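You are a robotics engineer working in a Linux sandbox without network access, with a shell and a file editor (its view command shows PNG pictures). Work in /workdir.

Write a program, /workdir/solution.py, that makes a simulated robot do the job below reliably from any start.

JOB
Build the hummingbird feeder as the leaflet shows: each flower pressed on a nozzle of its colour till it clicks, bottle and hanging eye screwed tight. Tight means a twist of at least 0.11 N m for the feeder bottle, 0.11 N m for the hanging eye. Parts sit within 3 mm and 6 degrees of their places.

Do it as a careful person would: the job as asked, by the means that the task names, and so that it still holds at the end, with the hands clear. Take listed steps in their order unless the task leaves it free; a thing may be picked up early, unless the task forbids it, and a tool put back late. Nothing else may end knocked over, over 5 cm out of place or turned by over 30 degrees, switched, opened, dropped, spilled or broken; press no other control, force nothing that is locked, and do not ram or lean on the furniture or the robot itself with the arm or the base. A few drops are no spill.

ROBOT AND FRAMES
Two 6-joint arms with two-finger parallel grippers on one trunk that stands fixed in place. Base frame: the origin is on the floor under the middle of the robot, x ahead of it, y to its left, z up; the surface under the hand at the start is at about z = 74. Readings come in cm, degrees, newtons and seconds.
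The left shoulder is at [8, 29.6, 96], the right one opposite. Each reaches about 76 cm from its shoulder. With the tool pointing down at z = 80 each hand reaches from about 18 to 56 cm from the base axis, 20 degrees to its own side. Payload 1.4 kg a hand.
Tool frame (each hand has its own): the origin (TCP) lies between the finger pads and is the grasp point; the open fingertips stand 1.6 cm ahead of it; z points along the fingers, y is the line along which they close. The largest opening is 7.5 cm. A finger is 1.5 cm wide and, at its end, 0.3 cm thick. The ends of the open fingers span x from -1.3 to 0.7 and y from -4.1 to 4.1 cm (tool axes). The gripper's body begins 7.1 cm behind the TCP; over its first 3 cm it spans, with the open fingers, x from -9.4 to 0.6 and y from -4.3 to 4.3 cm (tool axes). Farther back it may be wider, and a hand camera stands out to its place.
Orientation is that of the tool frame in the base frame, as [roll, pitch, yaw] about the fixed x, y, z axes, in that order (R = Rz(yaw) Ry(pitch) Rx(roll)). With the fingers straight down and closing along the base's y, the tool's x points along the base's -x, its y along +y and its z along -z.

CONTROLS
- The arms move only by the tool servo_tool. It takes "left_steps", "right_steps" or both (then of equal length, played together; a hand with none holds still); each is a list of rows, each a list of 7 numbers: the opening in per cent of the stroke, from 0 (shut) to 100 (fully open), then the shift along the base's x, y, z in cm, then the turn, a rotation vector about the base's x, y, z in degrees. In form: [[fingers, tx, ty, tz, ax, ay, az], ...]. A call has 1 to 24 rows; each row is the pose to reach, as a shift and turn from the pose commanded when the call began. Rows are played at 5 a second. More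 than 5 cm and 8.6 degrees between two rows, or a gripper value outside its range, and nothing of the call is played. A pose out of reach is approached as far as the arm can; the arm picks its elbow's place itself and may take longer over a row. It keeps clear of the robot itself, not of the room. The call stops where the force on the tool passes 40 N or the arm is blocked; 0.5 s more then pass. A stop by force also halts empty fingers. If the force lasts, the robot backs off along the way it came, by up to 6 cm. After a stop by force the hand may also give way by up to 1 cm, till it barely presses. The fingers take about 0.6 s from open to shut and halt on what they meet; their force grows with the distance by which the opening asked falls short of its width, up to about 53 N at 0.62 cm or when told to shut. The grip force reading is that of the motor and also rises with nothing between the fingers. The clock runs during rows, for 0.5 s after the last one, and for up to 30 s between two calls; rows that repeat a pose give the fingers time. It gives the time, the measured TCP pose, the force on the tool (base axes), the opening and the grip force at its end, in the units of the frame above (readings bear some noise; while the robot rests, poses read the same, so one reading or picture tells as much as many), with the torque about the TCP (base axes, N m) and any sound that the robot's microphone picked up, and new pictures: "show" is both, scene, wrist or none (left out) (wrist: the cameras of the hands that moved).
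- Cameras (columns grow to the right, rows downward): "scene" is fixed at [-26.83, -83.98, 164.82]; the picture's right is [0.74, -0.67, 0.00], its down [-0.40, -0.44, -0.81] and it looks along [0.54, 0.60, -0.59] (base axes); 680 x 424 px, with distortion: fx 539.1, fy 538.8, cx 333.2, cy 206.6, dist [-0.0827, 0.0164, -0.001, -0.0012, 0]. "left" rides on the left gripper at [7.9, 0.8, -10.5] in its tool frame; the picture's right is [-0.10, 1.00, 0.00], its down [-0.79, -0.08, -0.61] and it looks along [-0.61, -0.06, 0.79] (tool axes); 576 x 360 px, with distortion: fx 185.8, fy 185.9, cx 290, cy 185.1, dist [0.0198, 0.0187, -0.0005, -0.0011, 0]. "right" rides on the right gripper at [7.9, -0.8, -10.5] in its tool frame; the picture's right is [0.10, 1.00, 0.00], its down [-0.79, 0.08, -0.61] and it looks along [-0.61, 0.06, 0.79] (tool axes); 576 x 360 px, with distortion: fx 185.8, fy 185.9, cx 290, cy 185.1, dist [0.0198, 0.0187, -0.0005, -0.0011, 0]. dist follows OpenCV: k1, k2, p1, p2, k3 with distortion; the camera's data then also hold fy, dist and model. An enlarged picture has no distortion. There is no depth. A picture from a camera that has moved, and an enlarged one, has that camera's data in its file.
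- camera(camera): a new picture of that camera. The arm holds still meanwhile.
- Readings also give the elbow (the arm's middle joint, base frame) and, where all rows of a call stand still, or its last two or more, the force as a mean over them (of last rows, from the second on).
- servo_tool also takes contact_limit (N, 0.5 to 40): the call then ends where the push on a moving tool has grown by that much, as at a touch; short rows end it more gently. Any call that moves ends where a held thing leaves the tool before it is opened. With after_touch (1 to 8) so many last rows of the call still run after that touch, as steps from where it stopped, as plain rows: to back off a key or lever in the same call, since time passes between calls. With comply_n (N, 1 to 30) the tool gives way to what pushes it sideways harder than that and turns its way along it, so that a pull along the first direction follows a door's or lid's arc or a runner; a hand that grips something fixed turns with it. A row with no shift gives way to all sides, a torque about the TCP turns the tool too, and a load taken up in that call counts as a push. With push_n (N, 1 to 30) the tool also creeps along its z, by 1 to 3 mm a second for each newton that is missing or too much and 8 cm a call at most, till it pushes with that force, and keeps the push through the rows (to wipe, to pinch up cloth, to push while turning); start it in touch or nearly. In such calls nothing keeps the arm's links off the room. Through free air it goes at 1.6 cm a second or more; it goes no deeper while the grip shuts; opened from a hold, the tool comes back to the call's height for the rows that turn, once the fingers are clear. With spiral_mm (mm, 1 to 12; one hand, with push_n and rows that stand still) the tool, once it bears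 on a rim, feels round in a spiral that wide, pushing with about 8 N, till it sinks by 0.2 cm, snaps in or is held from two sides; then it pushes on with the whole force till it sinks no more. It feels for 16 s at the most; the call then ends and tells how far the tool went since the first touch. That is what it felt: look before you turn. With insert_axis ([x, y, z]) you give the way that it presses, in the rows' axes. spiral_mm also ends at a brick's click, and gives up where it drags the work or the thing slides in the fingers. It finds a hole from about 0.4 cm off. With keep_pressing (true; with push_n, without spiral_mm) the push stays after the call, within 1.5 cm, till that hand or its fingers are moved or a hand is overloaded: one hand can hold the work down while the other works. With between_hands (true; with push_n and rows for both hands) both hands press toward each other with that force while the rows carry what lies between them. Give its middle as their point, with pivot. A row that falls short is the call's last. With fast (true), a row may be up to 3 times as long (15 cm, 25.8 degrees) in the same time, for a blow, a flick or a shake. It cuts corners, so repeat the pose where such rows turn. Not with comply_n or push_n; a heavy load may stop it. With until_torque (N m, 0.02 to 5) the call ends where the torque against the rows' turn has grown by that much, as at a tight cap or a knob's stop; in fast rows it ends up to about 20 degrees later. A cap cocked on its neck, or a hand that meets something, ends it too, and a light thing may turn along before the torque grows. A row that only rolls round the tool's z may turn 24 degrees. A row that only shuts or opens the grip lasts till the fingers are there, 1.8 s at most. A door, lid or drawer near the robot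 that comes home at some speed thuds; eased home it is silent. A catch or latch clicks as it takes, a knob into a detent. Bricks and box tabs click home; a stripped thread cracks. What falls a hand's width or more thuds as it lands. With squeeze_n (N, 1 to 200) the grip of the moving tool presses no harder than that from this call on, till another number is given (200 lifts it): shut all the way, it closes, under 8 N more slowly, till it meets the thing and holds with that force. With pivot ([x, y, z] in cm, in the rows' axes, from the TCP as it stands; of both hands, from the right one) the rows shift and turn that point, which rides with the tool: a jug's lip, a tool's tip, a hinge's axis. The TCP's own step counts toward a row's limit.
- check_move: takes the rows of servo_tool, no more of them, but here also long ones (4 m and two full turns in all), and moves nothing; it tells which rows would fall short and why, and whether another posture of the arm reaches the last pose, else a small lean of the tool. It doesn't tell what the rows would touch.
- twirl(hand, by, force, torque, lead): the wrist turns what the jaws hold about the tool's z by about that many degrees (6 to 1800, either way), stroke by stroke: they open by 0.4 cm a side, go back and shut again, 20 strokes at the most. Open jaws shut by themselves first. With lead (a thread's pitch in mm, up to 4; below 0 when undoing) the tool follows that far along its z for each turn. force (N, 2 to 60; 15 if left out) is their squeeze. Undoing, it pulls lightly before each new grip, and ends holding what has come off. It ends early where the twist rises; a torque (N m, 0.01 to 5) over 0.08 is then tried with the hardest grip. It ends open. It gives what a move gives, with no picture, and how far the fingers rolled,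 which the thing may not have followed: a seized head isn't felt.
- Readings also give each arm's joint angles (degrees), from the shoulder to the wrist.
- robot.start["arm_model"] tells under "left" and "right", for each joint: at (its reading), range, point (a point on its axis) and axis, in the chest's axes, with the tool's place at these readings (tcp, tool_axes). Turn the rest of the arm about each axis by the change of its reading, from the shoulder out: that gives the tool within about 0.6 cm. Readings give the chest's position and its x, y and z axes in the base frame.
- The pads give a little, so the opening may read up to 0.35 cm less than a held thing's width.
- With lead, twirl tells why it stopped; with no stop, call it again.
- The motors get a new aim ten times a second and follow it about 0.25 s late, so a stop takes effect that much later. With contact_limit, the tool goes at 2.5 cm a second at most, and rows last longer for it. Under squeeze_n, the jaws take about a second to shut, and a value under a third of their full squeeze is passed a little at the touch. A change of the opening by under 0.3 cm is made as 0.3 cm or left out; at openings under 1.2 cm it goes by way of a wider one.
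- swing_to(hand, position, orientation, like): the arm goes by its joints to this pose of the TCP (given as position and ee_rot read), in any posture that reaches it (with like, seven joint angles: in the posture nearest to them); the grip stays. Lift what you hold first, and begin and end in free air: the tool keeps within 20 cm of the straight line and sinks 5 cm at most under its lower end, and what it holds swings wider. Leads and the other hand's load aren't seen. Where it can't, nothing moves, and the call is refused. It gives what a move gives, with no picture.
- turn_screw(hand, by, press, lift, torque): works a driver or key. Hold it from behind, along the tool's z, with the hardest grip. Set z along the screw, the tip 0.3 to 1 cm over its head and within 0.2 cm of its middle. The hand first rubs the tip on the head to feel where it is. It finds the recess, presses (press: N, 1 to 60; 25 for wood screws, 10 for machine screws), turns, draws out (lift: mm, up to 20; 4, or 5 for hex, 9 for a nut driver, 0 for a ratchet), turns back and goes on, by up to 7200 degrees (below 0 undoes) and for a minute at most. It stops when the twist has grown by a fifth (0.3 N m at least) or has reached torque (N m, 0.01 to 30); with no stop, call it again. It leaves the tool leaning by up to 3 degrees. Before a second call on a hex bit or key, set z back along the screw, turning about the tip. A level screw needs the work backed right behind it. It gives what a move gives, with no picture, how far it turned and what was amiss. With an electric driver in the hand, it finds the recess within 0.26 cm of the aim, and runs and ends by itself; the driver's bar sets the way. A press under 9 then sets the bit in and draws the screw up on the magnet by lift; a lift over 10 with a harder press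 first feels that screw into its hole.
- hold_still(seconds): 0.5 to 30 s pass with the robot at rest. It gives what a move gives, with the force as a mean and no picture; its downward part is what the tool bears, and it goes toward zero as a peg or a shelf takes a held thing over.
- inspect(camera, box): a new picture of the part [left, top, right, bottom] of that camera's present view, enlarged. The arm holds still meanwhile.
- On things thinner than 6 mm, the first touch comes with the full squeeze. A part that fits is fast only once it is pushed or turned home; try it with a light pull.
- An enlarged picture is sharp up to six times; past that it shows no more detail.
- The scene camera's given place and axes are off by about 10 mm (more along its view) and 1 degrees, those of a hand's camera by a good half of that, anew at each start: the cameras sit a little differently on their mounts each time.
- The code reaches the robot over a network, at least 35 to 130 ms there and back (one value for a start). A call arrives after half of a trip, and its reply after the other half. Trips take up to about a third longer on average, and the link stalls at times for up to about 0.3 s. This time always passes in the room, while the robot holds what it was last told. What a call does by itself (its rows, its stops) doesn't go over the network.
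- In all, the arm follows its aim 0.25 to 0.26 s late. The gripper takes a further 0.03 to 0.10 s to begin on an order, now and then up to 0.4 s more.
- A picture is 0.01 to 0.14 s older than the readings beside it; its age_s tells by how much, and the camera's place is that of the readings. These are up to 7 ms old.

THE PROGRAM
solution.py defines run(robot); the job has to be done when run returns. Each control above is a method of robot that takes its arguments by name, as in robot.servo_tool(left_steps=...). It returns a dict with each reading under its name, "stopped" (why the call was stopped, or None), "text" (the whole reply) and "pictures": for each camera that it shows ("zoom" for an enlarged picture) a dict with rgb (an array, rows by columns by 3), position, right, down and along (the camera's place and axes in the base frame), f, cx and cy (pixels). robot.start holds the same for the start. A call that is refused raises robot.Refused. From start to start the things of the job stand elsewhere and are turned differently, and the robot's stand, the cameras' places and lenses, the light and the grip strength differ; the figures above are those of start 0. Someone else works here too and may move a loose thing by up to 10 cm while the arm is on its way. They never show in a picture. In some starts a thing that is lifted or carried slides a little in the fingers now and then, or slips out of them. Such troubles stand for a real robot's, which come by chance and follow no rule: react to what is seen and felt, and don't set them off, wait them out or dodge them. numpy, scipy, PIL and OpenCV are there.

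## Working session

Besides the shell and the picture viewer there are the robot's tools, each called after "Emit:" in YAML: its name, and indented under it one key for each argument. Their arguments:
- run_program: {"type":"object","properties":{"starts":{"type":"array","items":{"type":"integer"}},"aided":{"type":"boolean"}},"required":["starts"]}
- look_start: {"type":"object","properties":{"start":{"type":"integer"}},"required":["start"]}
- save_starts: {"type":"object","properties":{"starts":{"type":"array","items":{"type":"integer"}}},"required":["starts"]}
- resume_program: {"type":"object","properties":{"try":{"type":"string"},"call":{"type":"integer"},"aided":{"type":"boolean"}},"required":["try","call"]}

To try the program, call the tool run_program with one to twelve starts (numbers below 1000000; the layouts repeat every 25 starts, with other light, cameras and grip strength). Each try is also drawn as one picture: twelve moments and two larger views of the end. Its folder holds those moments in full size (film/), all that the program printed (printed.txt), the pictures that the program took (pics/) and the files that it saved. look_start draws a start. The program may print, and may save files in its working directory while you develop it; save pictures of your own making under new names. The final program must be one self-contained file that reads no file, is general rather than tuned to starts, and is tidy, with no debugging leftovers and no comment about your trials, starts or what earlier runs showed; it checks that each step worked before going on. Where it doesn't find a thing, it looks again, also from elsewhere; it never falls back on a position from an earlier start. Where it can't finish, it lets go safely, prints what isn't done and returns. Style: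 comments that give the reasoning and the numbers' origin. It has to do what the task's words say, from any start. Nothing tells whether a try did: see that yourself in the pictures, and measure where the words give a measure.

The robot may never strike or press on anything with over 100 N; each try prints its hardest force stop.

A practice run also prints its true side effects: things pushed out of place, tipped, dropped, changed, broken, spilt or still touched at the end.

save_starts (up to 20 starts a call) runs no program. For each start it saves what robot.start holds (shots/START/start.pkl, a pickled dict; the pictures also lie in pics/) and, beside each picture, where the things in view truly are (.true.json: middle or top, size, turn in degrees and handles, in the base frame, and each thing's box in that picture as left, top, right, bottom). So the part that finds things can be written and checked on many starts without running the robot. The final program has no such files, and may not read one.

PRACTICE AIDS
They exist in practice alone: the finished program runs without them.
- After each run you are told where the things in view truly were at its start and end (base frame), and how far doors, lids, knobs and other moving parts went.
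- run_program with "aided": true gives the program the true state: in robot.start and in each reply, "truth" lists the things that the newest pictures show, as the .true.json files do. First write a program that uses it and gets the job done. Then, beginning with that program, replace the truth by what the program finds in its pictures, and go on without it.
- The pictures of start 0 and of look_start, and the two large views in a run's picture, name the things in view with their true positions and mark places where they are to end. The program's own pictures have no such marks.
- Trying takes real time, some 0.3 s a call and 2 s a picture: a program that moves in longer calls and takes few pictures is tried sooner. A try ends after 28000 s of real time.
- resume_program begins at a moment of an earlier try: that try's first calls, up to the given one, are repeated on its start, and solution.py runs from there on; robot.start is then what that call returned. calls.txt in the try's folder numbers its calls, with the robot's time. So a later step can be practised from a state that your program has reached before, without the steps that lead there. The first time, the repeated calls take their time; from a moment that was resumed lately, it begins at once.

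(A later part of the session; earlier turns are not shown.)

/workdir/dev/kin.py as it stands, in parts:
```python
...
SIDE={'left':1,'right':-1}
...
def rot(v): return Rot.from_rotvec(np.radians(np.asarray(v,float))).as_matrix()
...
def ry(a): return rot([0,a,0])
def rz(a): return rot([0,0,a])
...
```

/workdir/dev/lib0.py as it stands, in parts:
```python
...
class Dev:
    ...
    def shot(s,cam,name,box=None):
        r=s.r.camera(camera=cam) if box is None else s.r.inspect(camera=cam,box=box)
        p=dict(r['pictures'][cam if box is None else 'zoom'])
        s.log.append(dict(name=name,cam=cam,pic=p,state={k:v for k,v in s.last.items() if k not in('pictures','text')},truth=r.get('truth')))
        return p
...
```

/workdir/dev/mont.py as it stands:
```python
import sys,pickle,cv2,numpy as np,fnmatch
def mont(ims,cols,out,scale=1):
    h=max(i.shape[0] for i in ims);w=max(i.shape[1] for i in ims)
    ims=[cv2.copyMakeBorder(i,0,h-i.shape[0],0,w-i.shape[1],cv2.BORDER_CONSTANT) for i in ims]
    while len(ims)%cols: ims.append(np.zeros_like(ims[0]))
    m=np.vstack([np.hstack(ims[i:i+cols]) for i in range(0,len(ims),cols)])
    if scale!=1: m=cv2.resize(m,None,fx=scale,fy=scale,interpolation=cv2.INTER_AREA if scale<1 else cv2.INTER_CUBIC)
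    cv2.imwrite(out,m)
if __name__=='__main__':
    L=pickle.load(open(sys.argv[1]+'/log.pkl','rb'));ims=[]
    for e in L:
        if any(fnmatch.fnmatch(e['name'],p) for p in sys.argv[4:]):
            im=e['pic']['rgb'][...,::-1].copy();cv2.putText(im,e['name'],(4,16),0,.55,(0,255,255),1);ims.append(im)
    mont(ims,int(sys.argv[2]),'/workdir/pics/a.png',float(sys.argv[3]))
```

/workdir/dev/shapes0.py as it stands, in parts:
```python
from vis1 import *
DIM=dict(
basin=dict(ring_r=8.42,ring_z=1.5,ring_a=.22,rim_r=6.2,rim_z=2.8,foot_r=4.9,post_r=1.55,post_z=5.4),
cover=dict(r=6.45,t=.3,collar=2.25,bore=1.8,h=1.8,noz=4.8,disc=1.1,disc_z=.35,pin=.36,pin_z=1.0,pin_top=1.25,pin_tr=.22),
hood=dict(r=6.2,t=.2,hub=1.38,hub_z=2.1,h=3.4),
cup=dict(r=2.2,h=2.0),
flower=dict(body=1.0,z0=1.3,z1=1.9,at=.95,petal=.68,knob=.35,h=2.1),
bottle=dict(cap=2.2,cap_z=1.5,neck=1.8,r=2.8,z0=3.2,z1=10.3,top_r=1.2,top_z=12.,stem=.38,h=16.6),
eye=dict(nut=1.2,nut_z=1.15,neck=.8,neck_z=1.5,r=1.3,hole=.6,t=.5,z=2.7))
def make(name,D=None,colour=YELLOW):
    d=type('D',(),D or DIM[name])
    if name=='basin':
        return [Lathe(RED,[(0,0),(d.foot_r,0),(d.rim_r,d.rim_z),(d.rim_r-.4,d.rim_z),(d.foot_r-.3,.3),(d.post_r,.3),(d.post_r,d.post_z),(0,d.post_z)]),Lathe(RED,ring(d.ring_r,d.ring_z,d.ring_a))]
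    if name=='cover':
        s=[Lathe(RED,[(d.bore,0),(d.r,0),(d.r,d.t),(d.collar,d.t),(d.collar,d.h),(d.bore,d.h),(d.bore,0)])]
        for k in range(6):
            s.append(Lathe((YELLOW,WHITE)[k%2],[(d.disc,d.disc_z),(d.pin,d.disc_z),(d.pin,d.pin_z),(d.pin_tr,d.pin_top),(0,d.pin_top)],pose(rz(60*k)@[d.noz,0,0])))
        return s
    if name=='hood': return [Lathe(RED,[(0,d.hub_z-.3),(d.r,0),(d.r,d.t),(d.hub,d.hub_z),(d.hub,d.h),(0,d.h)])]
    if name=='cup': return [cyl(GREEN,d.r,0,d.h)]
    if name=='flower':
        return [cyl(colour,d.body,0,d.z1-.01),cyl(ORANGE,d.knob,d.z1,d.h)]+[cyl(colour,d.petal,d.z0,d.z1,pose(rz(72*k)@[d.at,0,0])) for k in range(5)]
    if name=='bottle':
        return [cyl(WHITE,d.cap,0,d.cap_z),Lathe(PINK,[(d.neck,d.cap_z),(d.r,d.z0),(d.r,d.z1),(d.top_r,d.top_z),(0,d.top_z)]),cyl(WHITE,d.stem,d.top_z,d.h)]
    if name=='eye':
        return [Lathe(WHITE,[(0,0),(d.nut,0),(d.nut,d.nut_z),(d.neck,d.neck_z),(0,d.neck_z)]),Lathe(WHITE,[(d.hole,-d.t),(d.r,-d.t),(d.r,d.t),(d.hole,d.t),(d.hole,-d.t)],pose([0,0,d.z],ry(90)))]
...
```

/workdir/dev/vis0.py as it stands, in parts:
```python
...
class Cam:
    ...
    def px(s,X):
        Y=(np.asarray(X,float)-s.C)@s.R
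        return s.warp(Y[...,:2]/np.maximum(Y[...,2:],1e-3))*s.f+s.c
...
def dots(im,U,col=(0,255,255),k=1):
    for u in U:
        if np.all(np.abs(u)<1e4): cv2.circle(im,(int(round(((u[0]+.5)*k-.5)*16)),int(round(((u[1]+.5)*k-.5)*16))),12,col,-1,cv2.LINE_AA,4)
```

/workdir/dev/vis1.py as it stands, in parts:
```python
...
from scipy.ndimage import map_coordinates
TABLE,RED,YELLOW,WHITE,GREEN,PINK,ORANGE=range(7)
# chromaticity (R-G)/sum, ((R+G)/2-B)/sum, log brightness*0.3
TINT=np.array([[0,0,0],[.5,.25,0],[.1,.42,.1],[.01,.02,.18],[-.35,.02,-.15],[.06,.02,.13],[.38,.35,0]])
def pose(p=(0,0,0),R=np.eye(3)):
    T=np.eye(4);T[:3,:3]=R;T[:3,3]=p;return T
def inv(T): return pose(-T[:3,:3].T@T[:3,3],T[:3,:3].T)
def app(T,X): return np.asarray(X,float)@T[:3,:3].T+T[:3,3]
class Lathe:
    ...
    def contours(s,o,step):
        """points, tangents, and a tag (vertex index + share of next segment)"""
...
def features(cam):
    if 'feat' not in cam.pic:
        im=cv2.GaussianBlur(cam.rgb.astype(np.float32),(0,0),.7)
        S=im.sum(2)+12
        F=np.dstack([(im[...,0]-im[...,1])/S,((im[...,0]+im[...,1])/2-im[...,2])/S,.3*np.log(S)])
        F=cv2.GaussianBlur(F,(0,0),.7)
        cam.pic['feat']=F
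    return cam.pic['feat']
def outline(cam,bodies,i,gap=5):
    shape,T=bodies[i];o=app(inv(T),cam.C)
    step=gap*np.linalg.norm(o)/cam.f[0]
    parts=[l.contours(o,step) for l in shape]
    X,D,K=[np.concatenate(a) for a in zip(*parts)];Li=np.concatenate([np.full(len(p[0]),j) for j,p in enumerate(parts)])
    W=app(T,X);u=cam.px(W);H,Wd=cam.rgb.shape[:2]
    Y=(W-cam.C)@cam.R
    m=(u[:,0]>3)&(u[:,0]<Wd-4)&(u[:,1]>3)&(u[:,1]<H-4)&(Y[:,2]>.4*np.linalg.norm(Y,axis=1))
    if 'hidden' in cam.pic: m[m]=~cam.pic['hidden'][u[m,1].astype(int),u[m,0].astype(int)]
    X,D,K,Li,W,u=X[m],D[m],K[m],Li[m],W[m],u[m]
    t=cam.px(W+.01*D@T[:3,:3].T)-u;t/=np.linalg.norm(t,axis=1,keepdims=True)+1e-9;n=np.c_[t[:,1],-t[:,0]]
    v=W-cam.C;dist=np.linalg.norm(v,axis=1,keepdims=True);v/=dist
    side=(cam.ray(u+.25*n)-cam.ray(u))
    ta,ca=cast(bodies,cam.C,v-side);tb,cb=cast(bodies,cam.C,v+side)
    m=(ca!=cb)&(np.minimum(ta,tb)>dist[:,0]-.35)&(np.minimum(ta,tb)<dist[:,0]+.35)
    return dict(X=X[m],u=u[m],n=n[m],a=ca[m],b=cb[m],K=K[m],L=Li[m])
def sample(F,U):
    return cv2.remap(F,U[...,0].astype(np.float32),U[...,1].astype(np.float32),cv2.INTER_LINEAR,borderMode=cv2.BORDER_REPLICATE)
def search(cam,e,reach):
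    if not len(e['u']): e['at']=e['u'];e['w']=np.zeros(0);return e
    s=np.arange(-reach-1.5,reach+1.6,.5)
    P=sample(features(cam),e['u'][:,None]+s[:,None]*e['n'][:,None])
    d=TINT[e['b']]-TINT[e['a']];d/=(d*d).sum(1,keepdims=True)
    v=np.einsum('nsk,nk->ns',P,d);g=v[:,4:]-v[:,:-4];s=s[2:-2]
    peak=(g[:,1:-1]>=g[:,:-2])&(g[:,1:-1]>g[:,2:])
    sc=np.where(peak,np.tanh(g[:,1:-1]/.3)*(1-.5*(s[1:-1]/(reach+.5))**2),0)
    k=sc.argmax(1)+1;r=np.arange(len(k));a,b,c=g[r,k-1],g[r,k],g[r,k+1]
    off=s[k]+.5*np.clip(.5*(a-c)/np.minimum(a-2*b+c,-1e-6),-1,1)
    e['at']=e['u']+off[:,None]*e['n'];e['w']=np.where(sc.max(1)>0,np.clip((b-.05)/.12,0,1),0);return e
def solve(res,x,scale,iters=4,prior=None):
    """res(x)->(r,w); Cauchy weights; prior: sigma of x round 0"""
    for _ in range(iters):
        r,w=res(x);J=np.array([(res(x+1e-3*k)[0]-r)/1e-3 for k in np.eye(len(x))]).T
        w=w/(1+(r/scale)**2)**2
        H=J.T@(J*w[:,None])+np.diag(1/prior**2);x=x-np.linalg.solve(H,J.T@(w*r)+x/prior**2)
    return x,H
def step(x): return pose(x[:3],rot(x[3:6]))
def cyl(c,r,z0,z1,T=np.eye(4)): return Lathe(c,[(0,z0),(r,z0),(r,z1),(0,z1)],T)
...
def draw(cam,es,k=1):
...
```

View /workdir/pics/a.png

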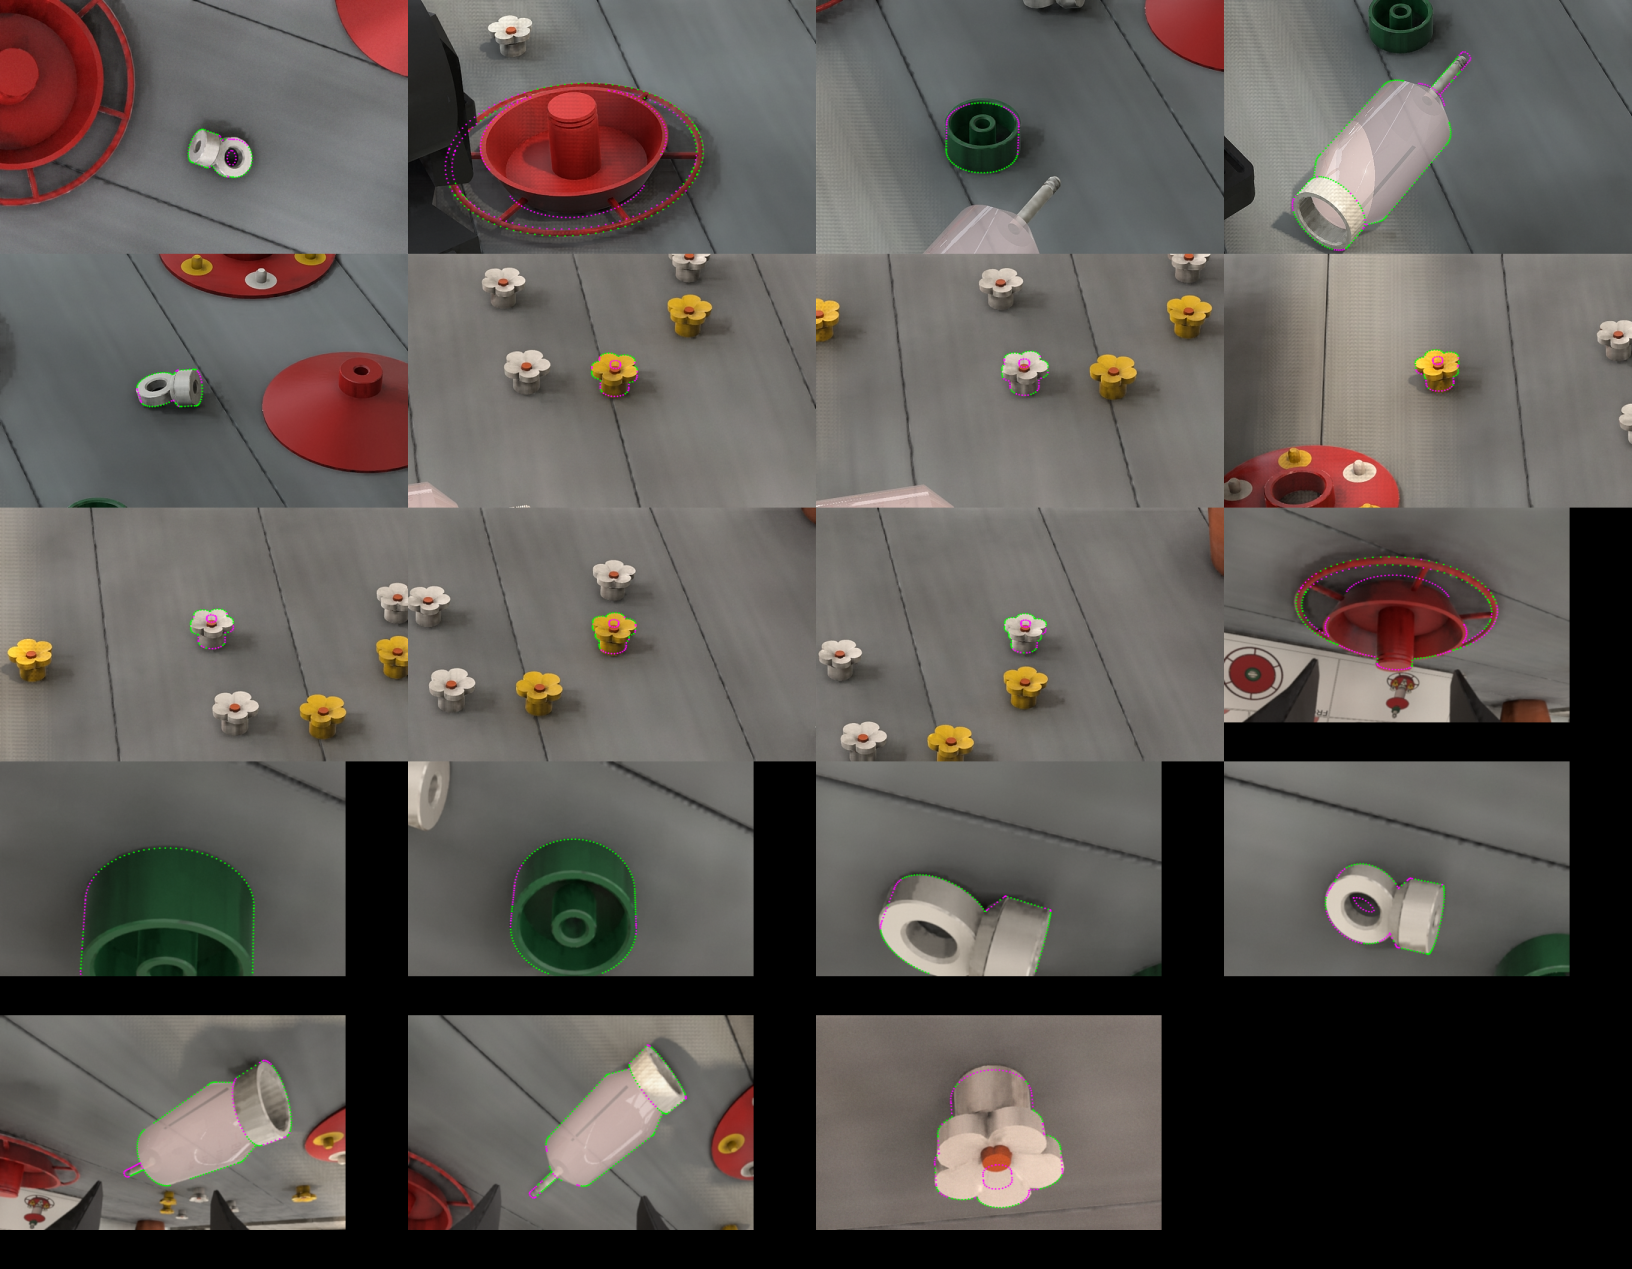

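```bash
cd /workdir/dev; python3 - <<'EOF'
s=open('vis1.py').read()
s=s.replace("""        cam.pic['feat']=F
""","""        cam.pic['feat']=F;cam.pic['soft']=im
""")
s=s.replace("""    e['at']=e['u']+off[:,None]*e['n'];e['w']=np.where(sc.max(1)>0,np.clip((b-.05)/.12,0,1),0);return e""",
"""    e['w']=np.where(sc.max(1)>0,np.clip((b-.05)/.12,0,1),0)
    s=np.arange(-2,2.1,.5)
    P=sample(cam.pic['soft'],e['u'][:,None]+(off[:,None]+s)[...,None]*e['n'][:,None])
    d=P[:,-1]-P[:,0];g=np.maximum(np.einsum('nsk,nk->ns',np.diff(P,axis=1),d),0)**3+1e-9
    off=off+(g*(s[1:]-.25)).sum(1)/g.sum(1)
    e['at']=e['u']+off[:,None]*e['n'];return e""")
s=s.replace("X,D,K,Li,W,u=X[m],D[m],K[m],Li[m],W[m],u[m]","idx=np.flatnonzero(m);X,D,K,Li,W,u=X[m],D[m],K[m],Li[m],W[m],u[m]")
s=s.replace("K=K[m],L=Li[m])","K=K[m],L=Li[m],idx=idx[m],o=o,step=step)")
open('vis1.py','w').write(s)
s=open('shapes0.py').read()
s=s.replace("flower=dict(body=1.0,z0=1.3,z1=1.9,at=.95,petal=.68,knob=.35,h=2.1)","flower=dict(body=1.0,z0=1.6,t=.25,at=.95,petal=.65,lean=.25,knob=.33,h=1.95)")
s=s.replace("return [cyl(colour,d.body,0,d.z1-.01),cyl(ORANGE,d.knob,d.z1,d.h)]+[cyl(colour,d.petal,d.z0,d.z1,pose(rz(72*k)@[d.at,0,0])) for k in range(5)]",
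"return [cyl(colour,d.body,0,1.5),cyl(ORANGE,d.knob,1.5,d.h)]+[cyl(colour,d.petal,-d.t,d.t,pose(rz(72*k)@[d.at,0,d.z0],rz(72*k)@ry(-57.3*d.lean))) for k in range(5)]")
s=s.replace("cup=dict(r=2.2,h=2.0)","cup=dict(r=2.2,r0=2.2,h=2.0)").replace("return [cyl(GREEN,d.r,0,d.h)]","return [Lathe(GREEN,[(0,0),(d.r0,0),(d.r,d.h),(0,d.h)])]")
open('shapes0.py','w').write(s)
EOF
cat > a5.py <<'EOF'
from a3 import *
import sys
views=pickle.load(open('views.pkl','rb'))
FIX=dict(basin=('ring_r',),cover=('r',),hood=('r',),cup=('r',),flower=(),bottle=('r','h'),eye=('r',))
ims=[]
for n in sys.argv[1:]:
    V=[(c,Cam(p),T) for nn,c,p,T in views if nn==n];D=dict(DIM[n]);keys=[k for k in D if k not in FIX[n]];d0=np.array([D[k] for k in keys])
    pr=np.r_[np.full(len(keys),.1),np.tile([.5,.5,.5,2,2,2 if n in('cover','flower','eye') else 1e-3],len(V))];x=np.zeros(len(pr))
    def dims(x): return {**D,**dict(zip(keys,d0+x[:len(keys)]))}
    def TT(x,j): return V[j][2]@step(x[len(keys)+6*j:][:6])
    for reach in (10,6,4,3,2,2):
        es=[search(c,outline(c,[(make(n,dims(x),col),TT(x,j))],0,3),reach) for j,(col,c,T) in enumerate(V)]
        r=[];J=[];w=[]
        for j,(e,(col,c,T)) in enumerate(zip(es,V)):
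            def res(x,X): return ((c.px(app(TT(x,j),X))-e['at'])*e['n']).sum(1)
            r0=res(x,e['X']);Jj=np.zeros((len(r0),len(x)))
            for k in range(len(keys)):
              for h in (1e-5,-1e-5):
                y=x.copy();y[k]+=h;X=np.vstack([l.contours(e['o'],e['step'])[0] for l in make(n,dims(y),col)])
                try: dd=(res(x,X[e['idx']])-r0)/h
                except IndexError: continue
                if abs(dd).max()<1e3: Jj[:,k]=dd;break
            for k in range(len(keys)+6*j,len(keys)+6*j+6):
                y=x.copy();y[k]+=1e-4;Jj[:,k]=(res(y,e['X'])-r0)/1e-4
            r.append(r0);J.append(Jj);w.append(e['w']*.1)
        r,J,w=np.concatenate(r),np.vstack(J),np.concatenate(w);dx=0*x
        for _ in range(5):
            ww=w/(1+((r+J@dx)/(reach/2))**2)**2;H=J.T@(J*ww[:,None])+np.diag(1/pr**2);dx=-np.linalg.solve(H,J.T@(ww*r)+x/pr**2)
        x=x+dx
    sg=np.sqrt(np.diag(np.linalg.inv(H)))
    print(n,{k:round(float(v),3) for k,v in dims(x).items()},sg[:len(keys)],[round(float(np.mean((abs(((e['at']-e['u'])*e['n']).sum(1))<1)&(e['w']>.3))),2) for e in es])
    print(x[len(keys):].reshape(-1,6)) if 0 else 0
    e=es[-1];c=V[-1][1];u=e['u'].mean(0).astype(int);im=draw(c,[e],2);ims.append(im[max(0,2*u[1]-300):2*u[1]+300,max(0,2*u[0]-360):2*u[0]+360])
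mont(ims,3,'../pics/a.png',.7)
EOF
python3 a3.py >/dev/null; python3 a5.py basin cover hood cup flower bottle eye
```

```text
basin {'ring_r': 8.42, 'ring_z': 1.411, 'ring_a': 0.203, 'rim_r': 6.332, 'rim_z': 2.783, 'foot_r': 4.887, 'post_r': 1.592, 'post_z': 5.492} [0.06 0.01 0.01 0.06 0.08 0.05 0.07] [0.8, 0.92, 0.71, 0.74]
cover {'r': 6.45, 't': 0.269, 'collar': 2.232, 'bore': 1.767, 'h': 1.723, 'noz': 4.794, 'disc': 1.131, 'disc_z': 0.398, 'pin': 0.41, 'pin_z': 1.041, 'pin_top': 1.261, 'pin_tr': 0.246} [0.03 0.05 0.02 0.04 0.01 0.   0.02 0.05 0.07 0.05 0.04] [0.95, 0.98, 0.95, 0.95]
hood {'r': 6.2, 't': 0.214, 'hub': 1.352, 'hub_z': 2.1, 'h': 3.336} [0.06 0.04 0.1  0.05] [0.95, 1.0, 0.92, 1.0, 1.0]
cup {'r': 2.2, 'r0': 2.194, 'h': 1.966} [0.02 0.05] [0.52, 0.5, 0.55, 0.79, 0.77]
flower {'body': 0.93, 'z0': 1.762, 't': 0.222, 'at': 0.925, 'petal': 0.718, 'lean': 0.02, 'knob': 0.33, 'h': 1.95} [0.01 0.02 0.02 0.02 0.02 0.04 0.1  0.1 ] [0.82, 0.77, 0.88, 0.77, 0.81, 0.85, 0.8]
bottle {'cap': 2.195, 'cap_z': 1.409, 'neck': 1.806, 'r': 2.8, 'z0': 3.186, 'z1': 10.366, 'top_r': 1.189, 'top_z': 11.974, 'stem': 0.395, 'h': 16.6} [0.01 0.03 0.03 0.03 0.04 0.04 0.04 0.01] [0.81, 0.84, 0.85, 0.77, 0.87]
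eye {'nut': 1.194, 'nut_z': 1.083, 'neck': 0.886, 'neck_z': 1.492, 'r': 1.3, 'hole': 0.783, 't': 0.486, 'z': 2.691} [0.01 0.03 0.03 0.04 0.02 0.02 0.02] [0.72, 0.82, 0.79, 0.77, 0.7]
```

View /workdir/pics/a.png

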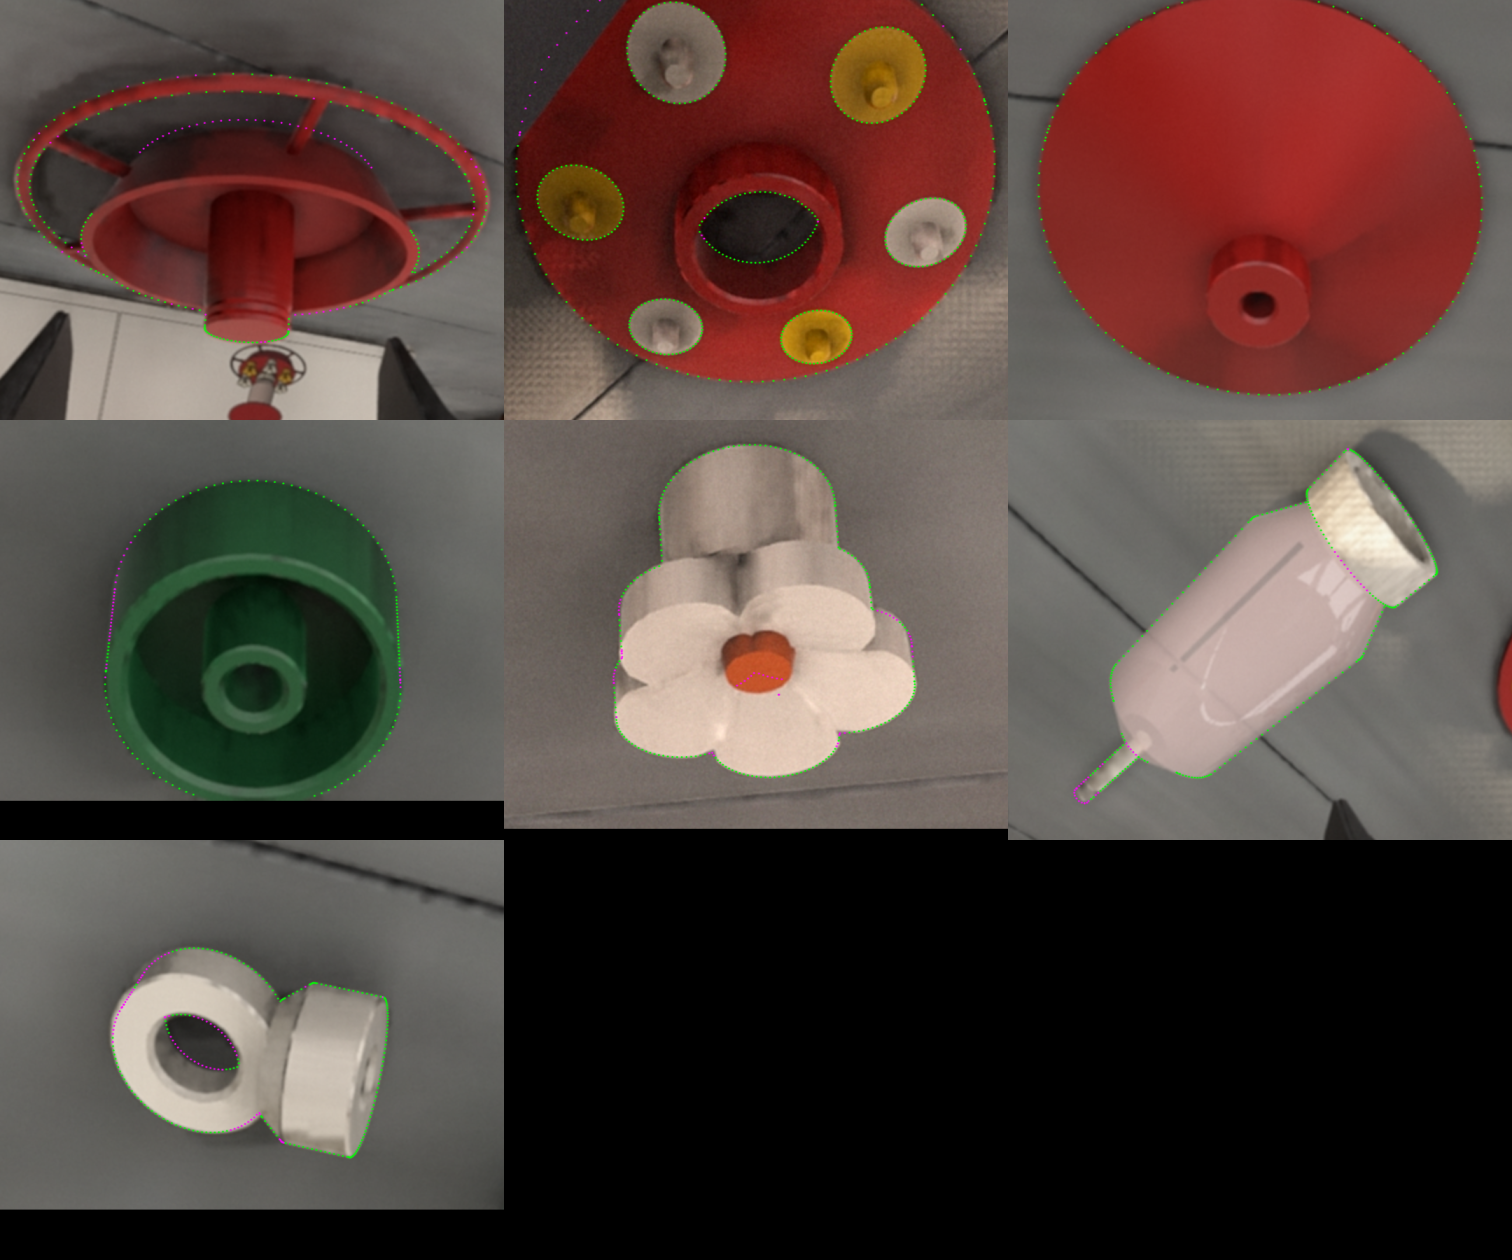

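```bash
cd /workdir/dev; python3 - <<'EOF'
s=open('shapes0.py').read()
a=s.index('DIM=dict(');b=s.index('def make')
s=s[:a]+'''DIM=dict(
basin=dict(ring_r=8.42,ring_z=1.4,ring_a=.205,rim_r=6.33,rim_z=2.78,foot_r=4.8,post_r=1.59,post_z=5.42),
cover=dict(r=6.45,t=.28,collar=2.25,bore=1.77,h=1.75,noz=4.795,disc=1.13,disc_z=.39,pin=.4,pin_z=1.04,pin_top=1.26,pin_tr=.25),
hood=dict(r=6.2,t=.21,hub=1.35,hub_z=2.1,h=3.36),
cup=dict(r=2.2,r0=2.2,h=1.97),
flower=dict(body=.93,z0=1.65,t=.22,at=.93,petal=.72,lean=.26,knob=.33,h=1.85),
bottle=dict(cap=2.2,cap_z=1.41,neck=1.8,r=2.8,z0=3.19,z1=10.37,top_r=1.19,top_z=11.98,stem=.4,h=16.6),
eye=dict(nut=1.2,nut_z=1.09,neck=.88,neck_z=1.49,r=1.3,hole=.65,t=.49,z=2.69))
'''+s[b:]
open('shapes0.py','w').write(s)
EOF
sed -i "s/flower=()/flower=('lean',)/" a5.py; python3 a3.py >/dev/null; python3 a5.py flower; cp ../pics/a.png ../pics/b.png
cat > a6.py <<'EOF'
from a3 import *
ims=[]
for run in ('005_start3','005_start6','005_start10'):
  L={e['name']:e for e in pickle.load(open(f'../runs/{run}/log.pkl','rb'))}
  for nm in ('gzl100','gzl0','gzr100','gzr0'):
    en=L[nm];h=en['cam'];st=en['state'];cam=Cam(en['pic']);T=pose(st[h+'_position'],Rot.from_euler('xyz',st[h+'_ee_rot'],degrees=True).as_matrix())
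    g=st[h+'_finger_gap']/2;im=cv2.resize(cam.rgb[...,::-1],None,fx=2,fy=2,interpolation=cv2.INTER_CUBIC)
    im=np.clip(im*1.6,0,255).astype(np.uint8)
    for s in (1,-1):
        dots(im,cam.px(app(T,[[x,s*(g+y),z] for x,y,z in [(.65,0,1.6),(.65,.3,1.6),(-.7,0,1.6),(.65,0,0),(.65,.55,0),(.65,0,-1),(.65,.8,-1),(-1.9,0,-1),(.65,0,-2),(.65,1.3,-2)]])),k=2)
    ims.append(im[150:600])
mont([ims[0],np.hstack([i[:,390:770] for i in (ims[1],ims[3],ims[5])]),ims[2],ims[8]],1,'../pics/a.png',.8)
EOF
python3 a6.py
```

```text
flower {'body': 0.931, 'z0': 1.674, 't': 0.241, 'at': 0.887, 'petal': 0.741, 'lean': 0.26, 'knob': 0.356, 'h': 1.811} [0.01 0.02 0.02 0.03 0.03 0.02 0.03] [0.79, 0.68, 0.8, 0.72, 0.75, 0.8, 0.58]
```

View /workdir/pics/a.png

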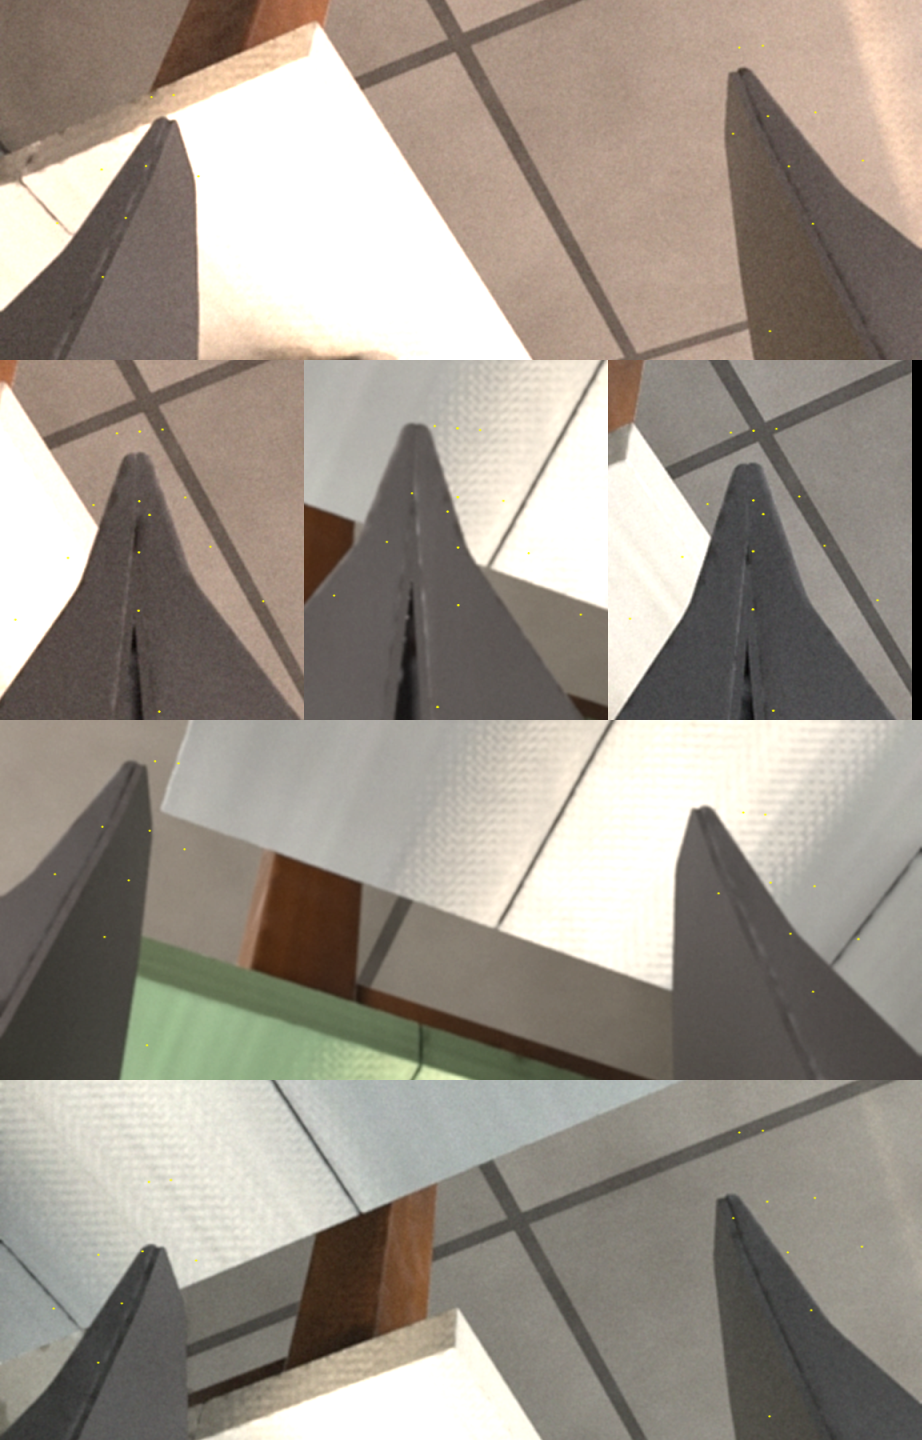

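View /workdir/pics/b.png

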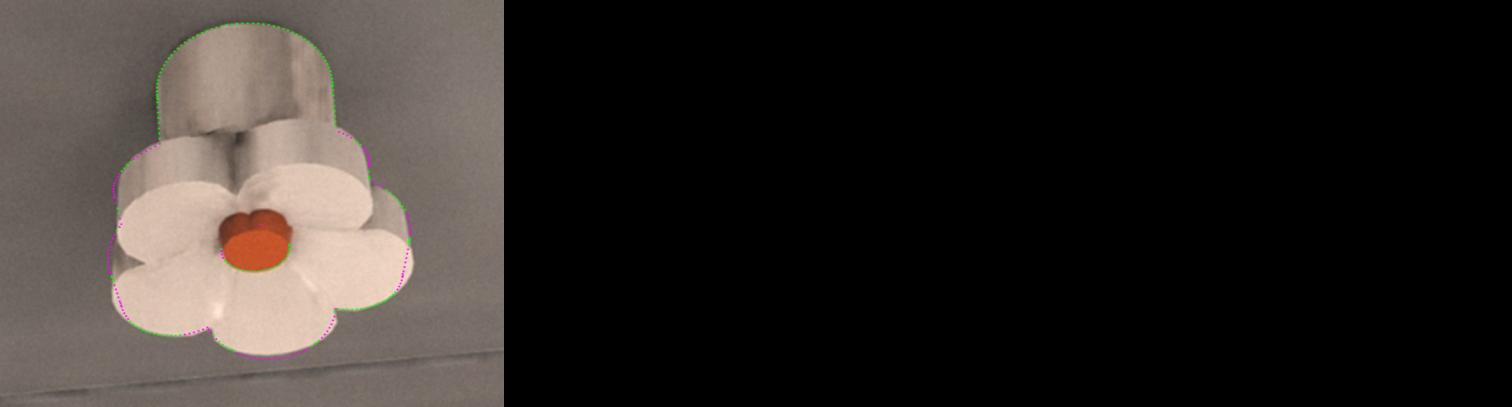

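```bash
cd /workdir/dev; python3 - <<'EOF'
s=open('shapes0.py').read()
s=s.replace("flower=dict(body=.93,z0=1.65,t=.22,at=.93,petal=.72,lean=.26,knob=.33,h=1.85)","flower=dict(body=.93,z0=1.78,t=.225,at=.925,petal=.718,lean=0,knob=.33,h=1.85)")
open('shapes0.py','w').write(s)
s=open('vis1.py').read()
s=s.replace("TABLE,RED,YELLOW,WHITE,GREEN,PINK,ORANGE=range(7)","TABLE,RED,YELLOW,WHITE,GREEN,PINK,ORANGE,DARK=range(8)").replace("[.38,.35,0]])","[.38,.35,0],[0,0,-.15]])")
open('vis1.py','w').write(s)
EOF
cat > a7.py <<'EOF'
from a3 import *
V=[]
def add(pic,st,h):
    T=pose(st[h+'_position'],Rot.from_euler('xyz',st[h+'_ee_rot'],degrees=True).as_matrix());c=Cam(pic)
    Tc=inv(T)@pose(c.C,c.R);return (Cam(dict(pic),Tc[:3,3],Tc[:3,:3]),st[h+'_finger_gap']/2)
G=[]
for s in range(12):
    d=pickle.load(open(f'../shots/{s}/start.pkl','rb'))
    for h in SIDE:
        g=[add(d['pictures'][h],d,h)]
        if s in(3,6,10):
            g+=[add(e['pic'],e['state'],h) for e in pickle.load(open(f'../runs/005_start{s}/log.pkl','rb')) if e['name'] in('gz'+h[0]+'100','gz'+h[0]+'40','g'+h[0]+'100','g'+h[0]+'40')]
        G.append(g)
print(G[0][0][0].C,G[0][0][0].R,G[1][0][0].C,G[1][0][0].R)
P0=dict(zt=1.5,xf=.55,y0=.17,zk=-.9,yk=.65,y2=2.0,xb=-.7,x1=-2.,x2=-4.5);keys=list(P0);p0=np.array(list(P0.values()))
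def pts(p,g):
    zt,xf,y0,zk,yk,y2,xb,x1,x2=p
    segs=[((xf,y2,-3.5),(xf,yk,zk),14),((xf,yk,zk),(xf,y0,zt),14),((xf,y0,zt),(xf,-.05,zt),5),((xf,0,zt),(xb,0,zt),8),((xb,0,zt),(x1,0,-.5),10),((x1,0,-.5),(x2,0,-3),10)]
    X=[];D=[];S=[]
    for s in (1,-1):
        for a,b,n in segs:
            a=(np.array(a)+[0,g,0])*[1,s,1];b=(np.array(b)+[0,g,0])*[1,s,1];t=np.linspace(.15,.85,n)[:,None];X.append(a+t*(b-a));D.append(np.tile((b-a)*s,(n,1)))
    return np.vstack(X),np.vstack(D)
def moved(c,x): return Cam(c.pic,c.C+x[:3],rot(x[3:])@c.R)
def edges(c,g,p):
    X,D=pts(p,g);u=c.px(X);t=c.px(X+.01*D)-u;t/=np.linalg.norm(t,axis=1,keepdims=True);n=np.c_[t[:,1],-t[:,0]]
    return dict(X=X,u=u,n=-n,a=np.full(len(u),DARK),b=np.zeros(len(u),int))
x=np.zeros(len(p0)+6*len(G));pr=np.r_[np.full(len(p0),1.),np.tile([.3,.3,.3,.5,.5,.5],len(G))];K=len(p0)
for reach in (8,6,4,3,2,2,1.5,1.5):
    r=[];J=[];w=[];ims=[]
    for j,gr in enumerate(G):
      for c,g in gr:
        sl=slice(K+6*j,K+6*j+6);cm=moved(c,x[sl]);rr=int(reach*(c.f[0]/186 if reach>2 else 1));e=search(cm,edges(cm,g,p0+x[:K]),rr)
        res=lambda x:((moved(c,x[sl]).px(pts(p0+x[:K],g)[0])-e['at'])*e['n']).sum(1)
        r0=res(x);Jj=np.zeros((len(r0),len(x)))
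        for k in [*range(K),*range(sl.start,sl.stop)]:
            y=x.copy();y[k]+=1e-4;Jj[:,k]=(res(y)-r0)/1e-4
        r.append(r0);J.append(Jj);w.append(e['w']*.3/(1+(r0/(rr/2))**2)**2)
        if c.f[0]>300 and g>3: ims.append(draw(cm,[e])[100:])
    r,J,w=np.concatenate(r),np.vstack(J),np.concatenate(w)
    H=J.T@(J*w[:,None])+np.diag(1/pr**2);x=x-np.linalg.solve(H,J.T@(w*r)+x/pr**2)
print(dict(zip(keys,(p0+x[:K]).round(3).tolist())));E=x[K:].reshape(-1,6);print(E.mean(0),E.std(0));print(E[[6,7,12,13,20,21]])
pickle.dump(E,open('mounts.pkl','wb'))
mont(ims,2,'../pics/a.png',1.3)
EOF
python3 a7.py
```

```text
[  7.86   0.78 -10.5 ] [[-0.1  -0.79 -0.61]
 [ 1.   -0.08 -0.06]
 [-0.   -0.61  0.79]] [  7.95  -0.81 -10.55] [[ 0.1  -0.79 -0.61]
 [ 1.    0.08  0.06]
 [-0.   -0.61  0.79]]
{'zt': 1.586, 'xf': 0.448, 'y0': 0.269, 'zk': -1.285, 'yk': 0.787, 'y2': 1.94, 'xb': -0.717, 'x1': -2.412, 'x2': -3.999}
[ 0.    0.04 -0.   -0.04  0.01 -0.02] [0.18 0.17 0.2  0.17 0.1  0.11]
[[ 0.2   0.11 -0.09 -0.03 -0.07  0.11]
 [ 0.05  0.33 -0.09 -0.44  0.24 -0.02]
 [ 0.07  0.08  0.41 -0.08 -0.11  0.01]
 [-0.31  0.08 -0.06 -0.62  0.15  0.05]
 [ 0.22  0.24 -0.39  0.   -0.05 -0.16]
 [-0.04 -0.17  0.25  0.08  0.09  0.02]]
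```

View /workdir/pics/a.png

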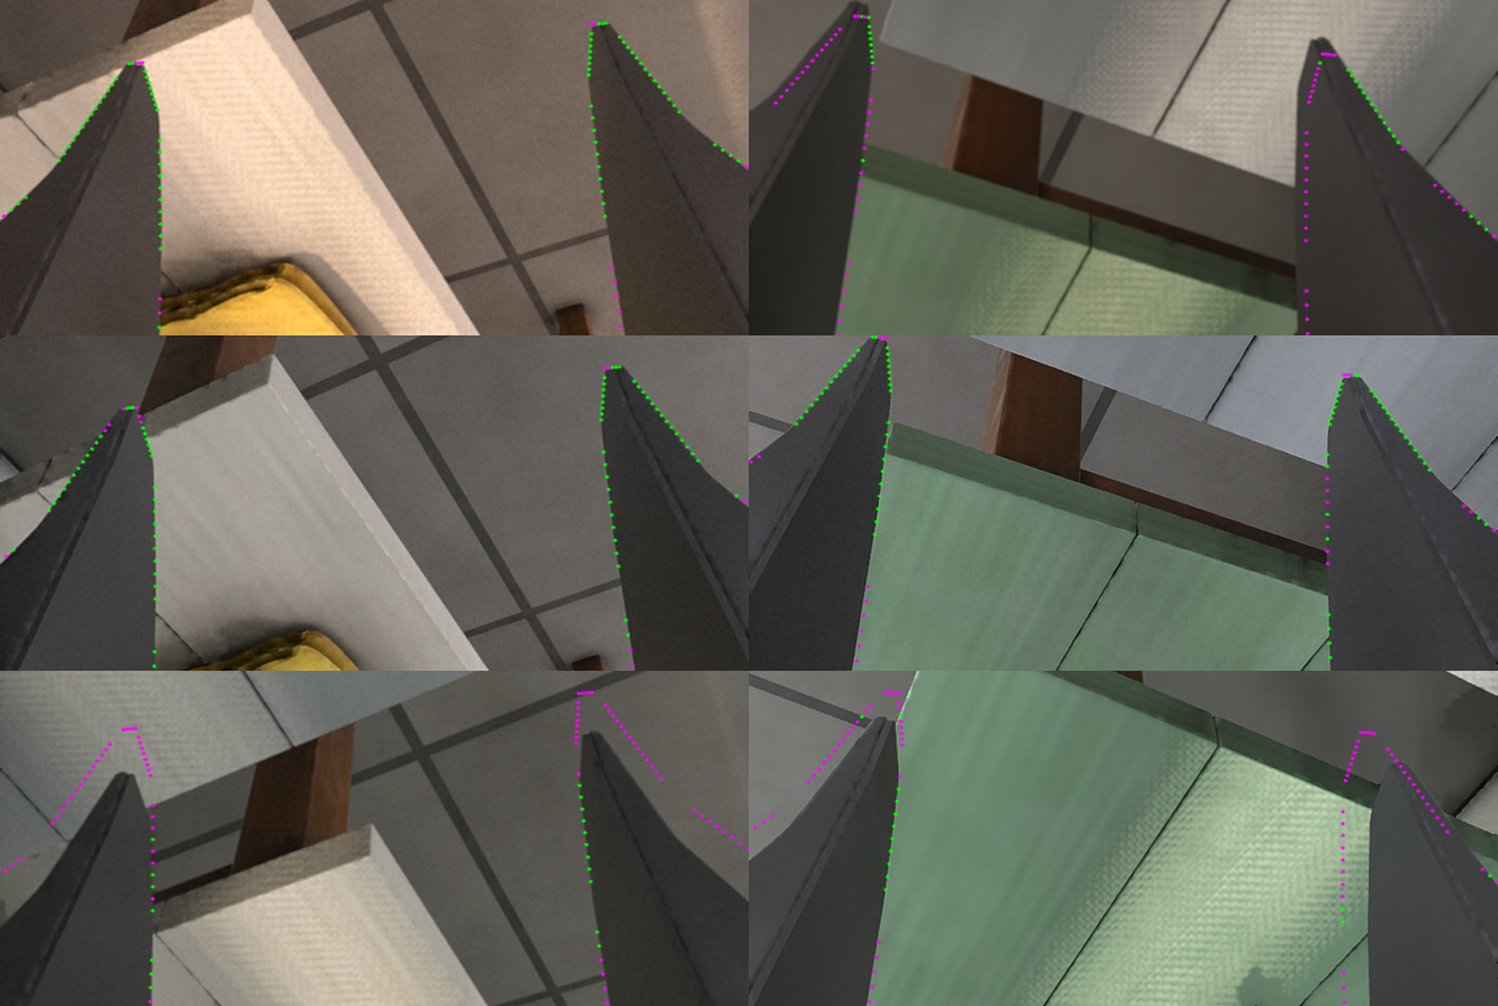

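```bash
cd /workdir/dev; cat >> vis1.py <<'EOF'
def scan(cam,W,e,shifts,w=2.):
    """score of the outline (world points W) for each 3D shift"""
    F=features(cam);d=TINT[e['b']]-TINT[e['a']];d/=(d*d).sum(1,keepdims=True)
    U=cam.px(W[:,None]+shifts);n=w*e['n'][:,None]
    return np.tanh(np.einsum('nsk,nk->ns',sample(F,U+n)-sample(F,U-n),d)/.5).mean(0)
def grid(*axes): return np.stack(np.meshgrid(*axes,indexing='ij'),-1).reshape(-1,len(axes))
EOF
python3 - <<'EOF'
s=open('a7.py').read()
s=s.replace("P0=dict(zt=1.5,xf=.55,y0=.17,zk=-.9,yk=.65,y2=2.0,xb=-.7,x1=-2.,x2=-4.5)","P0=dict(zt=1.58,xf=.45,y0=.27,zk=-1.28,yk=.79,y2=1.94,xb=-.72,x1=-2.4,x2=-4.)")
s=s.replace("for reach in (8,6,4,3,2,2,1.5,1.5):","""for j,gr in enumerate(G):
    S=grid(np.arange(-1.3,1.3,.07),np.arange(-1.3,1.3,.07),np.arange(-1.2,1.3,.3))@gr[0][0].R.T
    sc=sum(scan(c,pts(p0,g)[0],edges(c,g,p0),S,1.5*max(1,c.f[0]/400)) for c,g in gr)/len(gr);x[K+6*j:K+6*j+3]=-S[sc.argmax()];print(round(sc.max(),2),end=' ')
for reach in (3,3,3,3,3,3,3,3,2,2,2,2,2,2,2):""").replace("[.3,.3,.3,.5,.5,.5]","[.3,.3,.3,.05,.05,.05]").replace("rr=int(reach*(c.f[0]/186 if reach>2 else 1))","rr=reach").replace("E.mean(0),E.std(0))","E.mean(0),E.std(0),abs(E).max(0))")
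open('a7.py','w').write(s)
EOF
python3 a7.py
```

```text
[  7.86   0.78 -10.5 ] [[-0.1  -0.79 -0.61]
 [ 1.   -0.08 -0.06]
 [-0.   -0.61  0.79]] [  7.95  -0.81 -10.55] [[ 0.1  -0.79 -0.61]
 [ 1.    0.08  0.06]
 [-0.   -0.61  0.79]]
0.92 0.58 0.93 0.9 0.87 0.96 0.82 0.75 0.74 0.81 0.78 0.86 0.8 0.67 0.8 0.75 0.89 0.9 0.88 0.87 0.69 0.66 0.86 0.75 {'zt': 1.483, 'xf': 0.446, 'y0': 0.262, 'zk': -1.249, 'yk': 0.761, 'y2': 1.708, 'xb': -0.712, 'x1': -2.31, 'x2': -3.793}
[-0.    0.08 -0.01 -0.    0.    0.  ] [0.37 0.41 0.39 0.01 0.   0.01] [0.92 0.94 1.14 0.04 0.01 0.02]
[[ 0.18  0.09 -0.2  -0.01  0.    0.02]
 [ 0.07  0.53 -0.58 -0.04  0.    0.02]
 [ 0.05  0.1   0.31  0.   -0.01  0.  ]
 [-0.3   0.19 -0.13 -0.02  0.    0.01]
 [ 0.65  0.29  0.14 -0.01  0.    0.01]
 [-0.22 -0.33  1.14  0.03  0.01 -0.01]]
```

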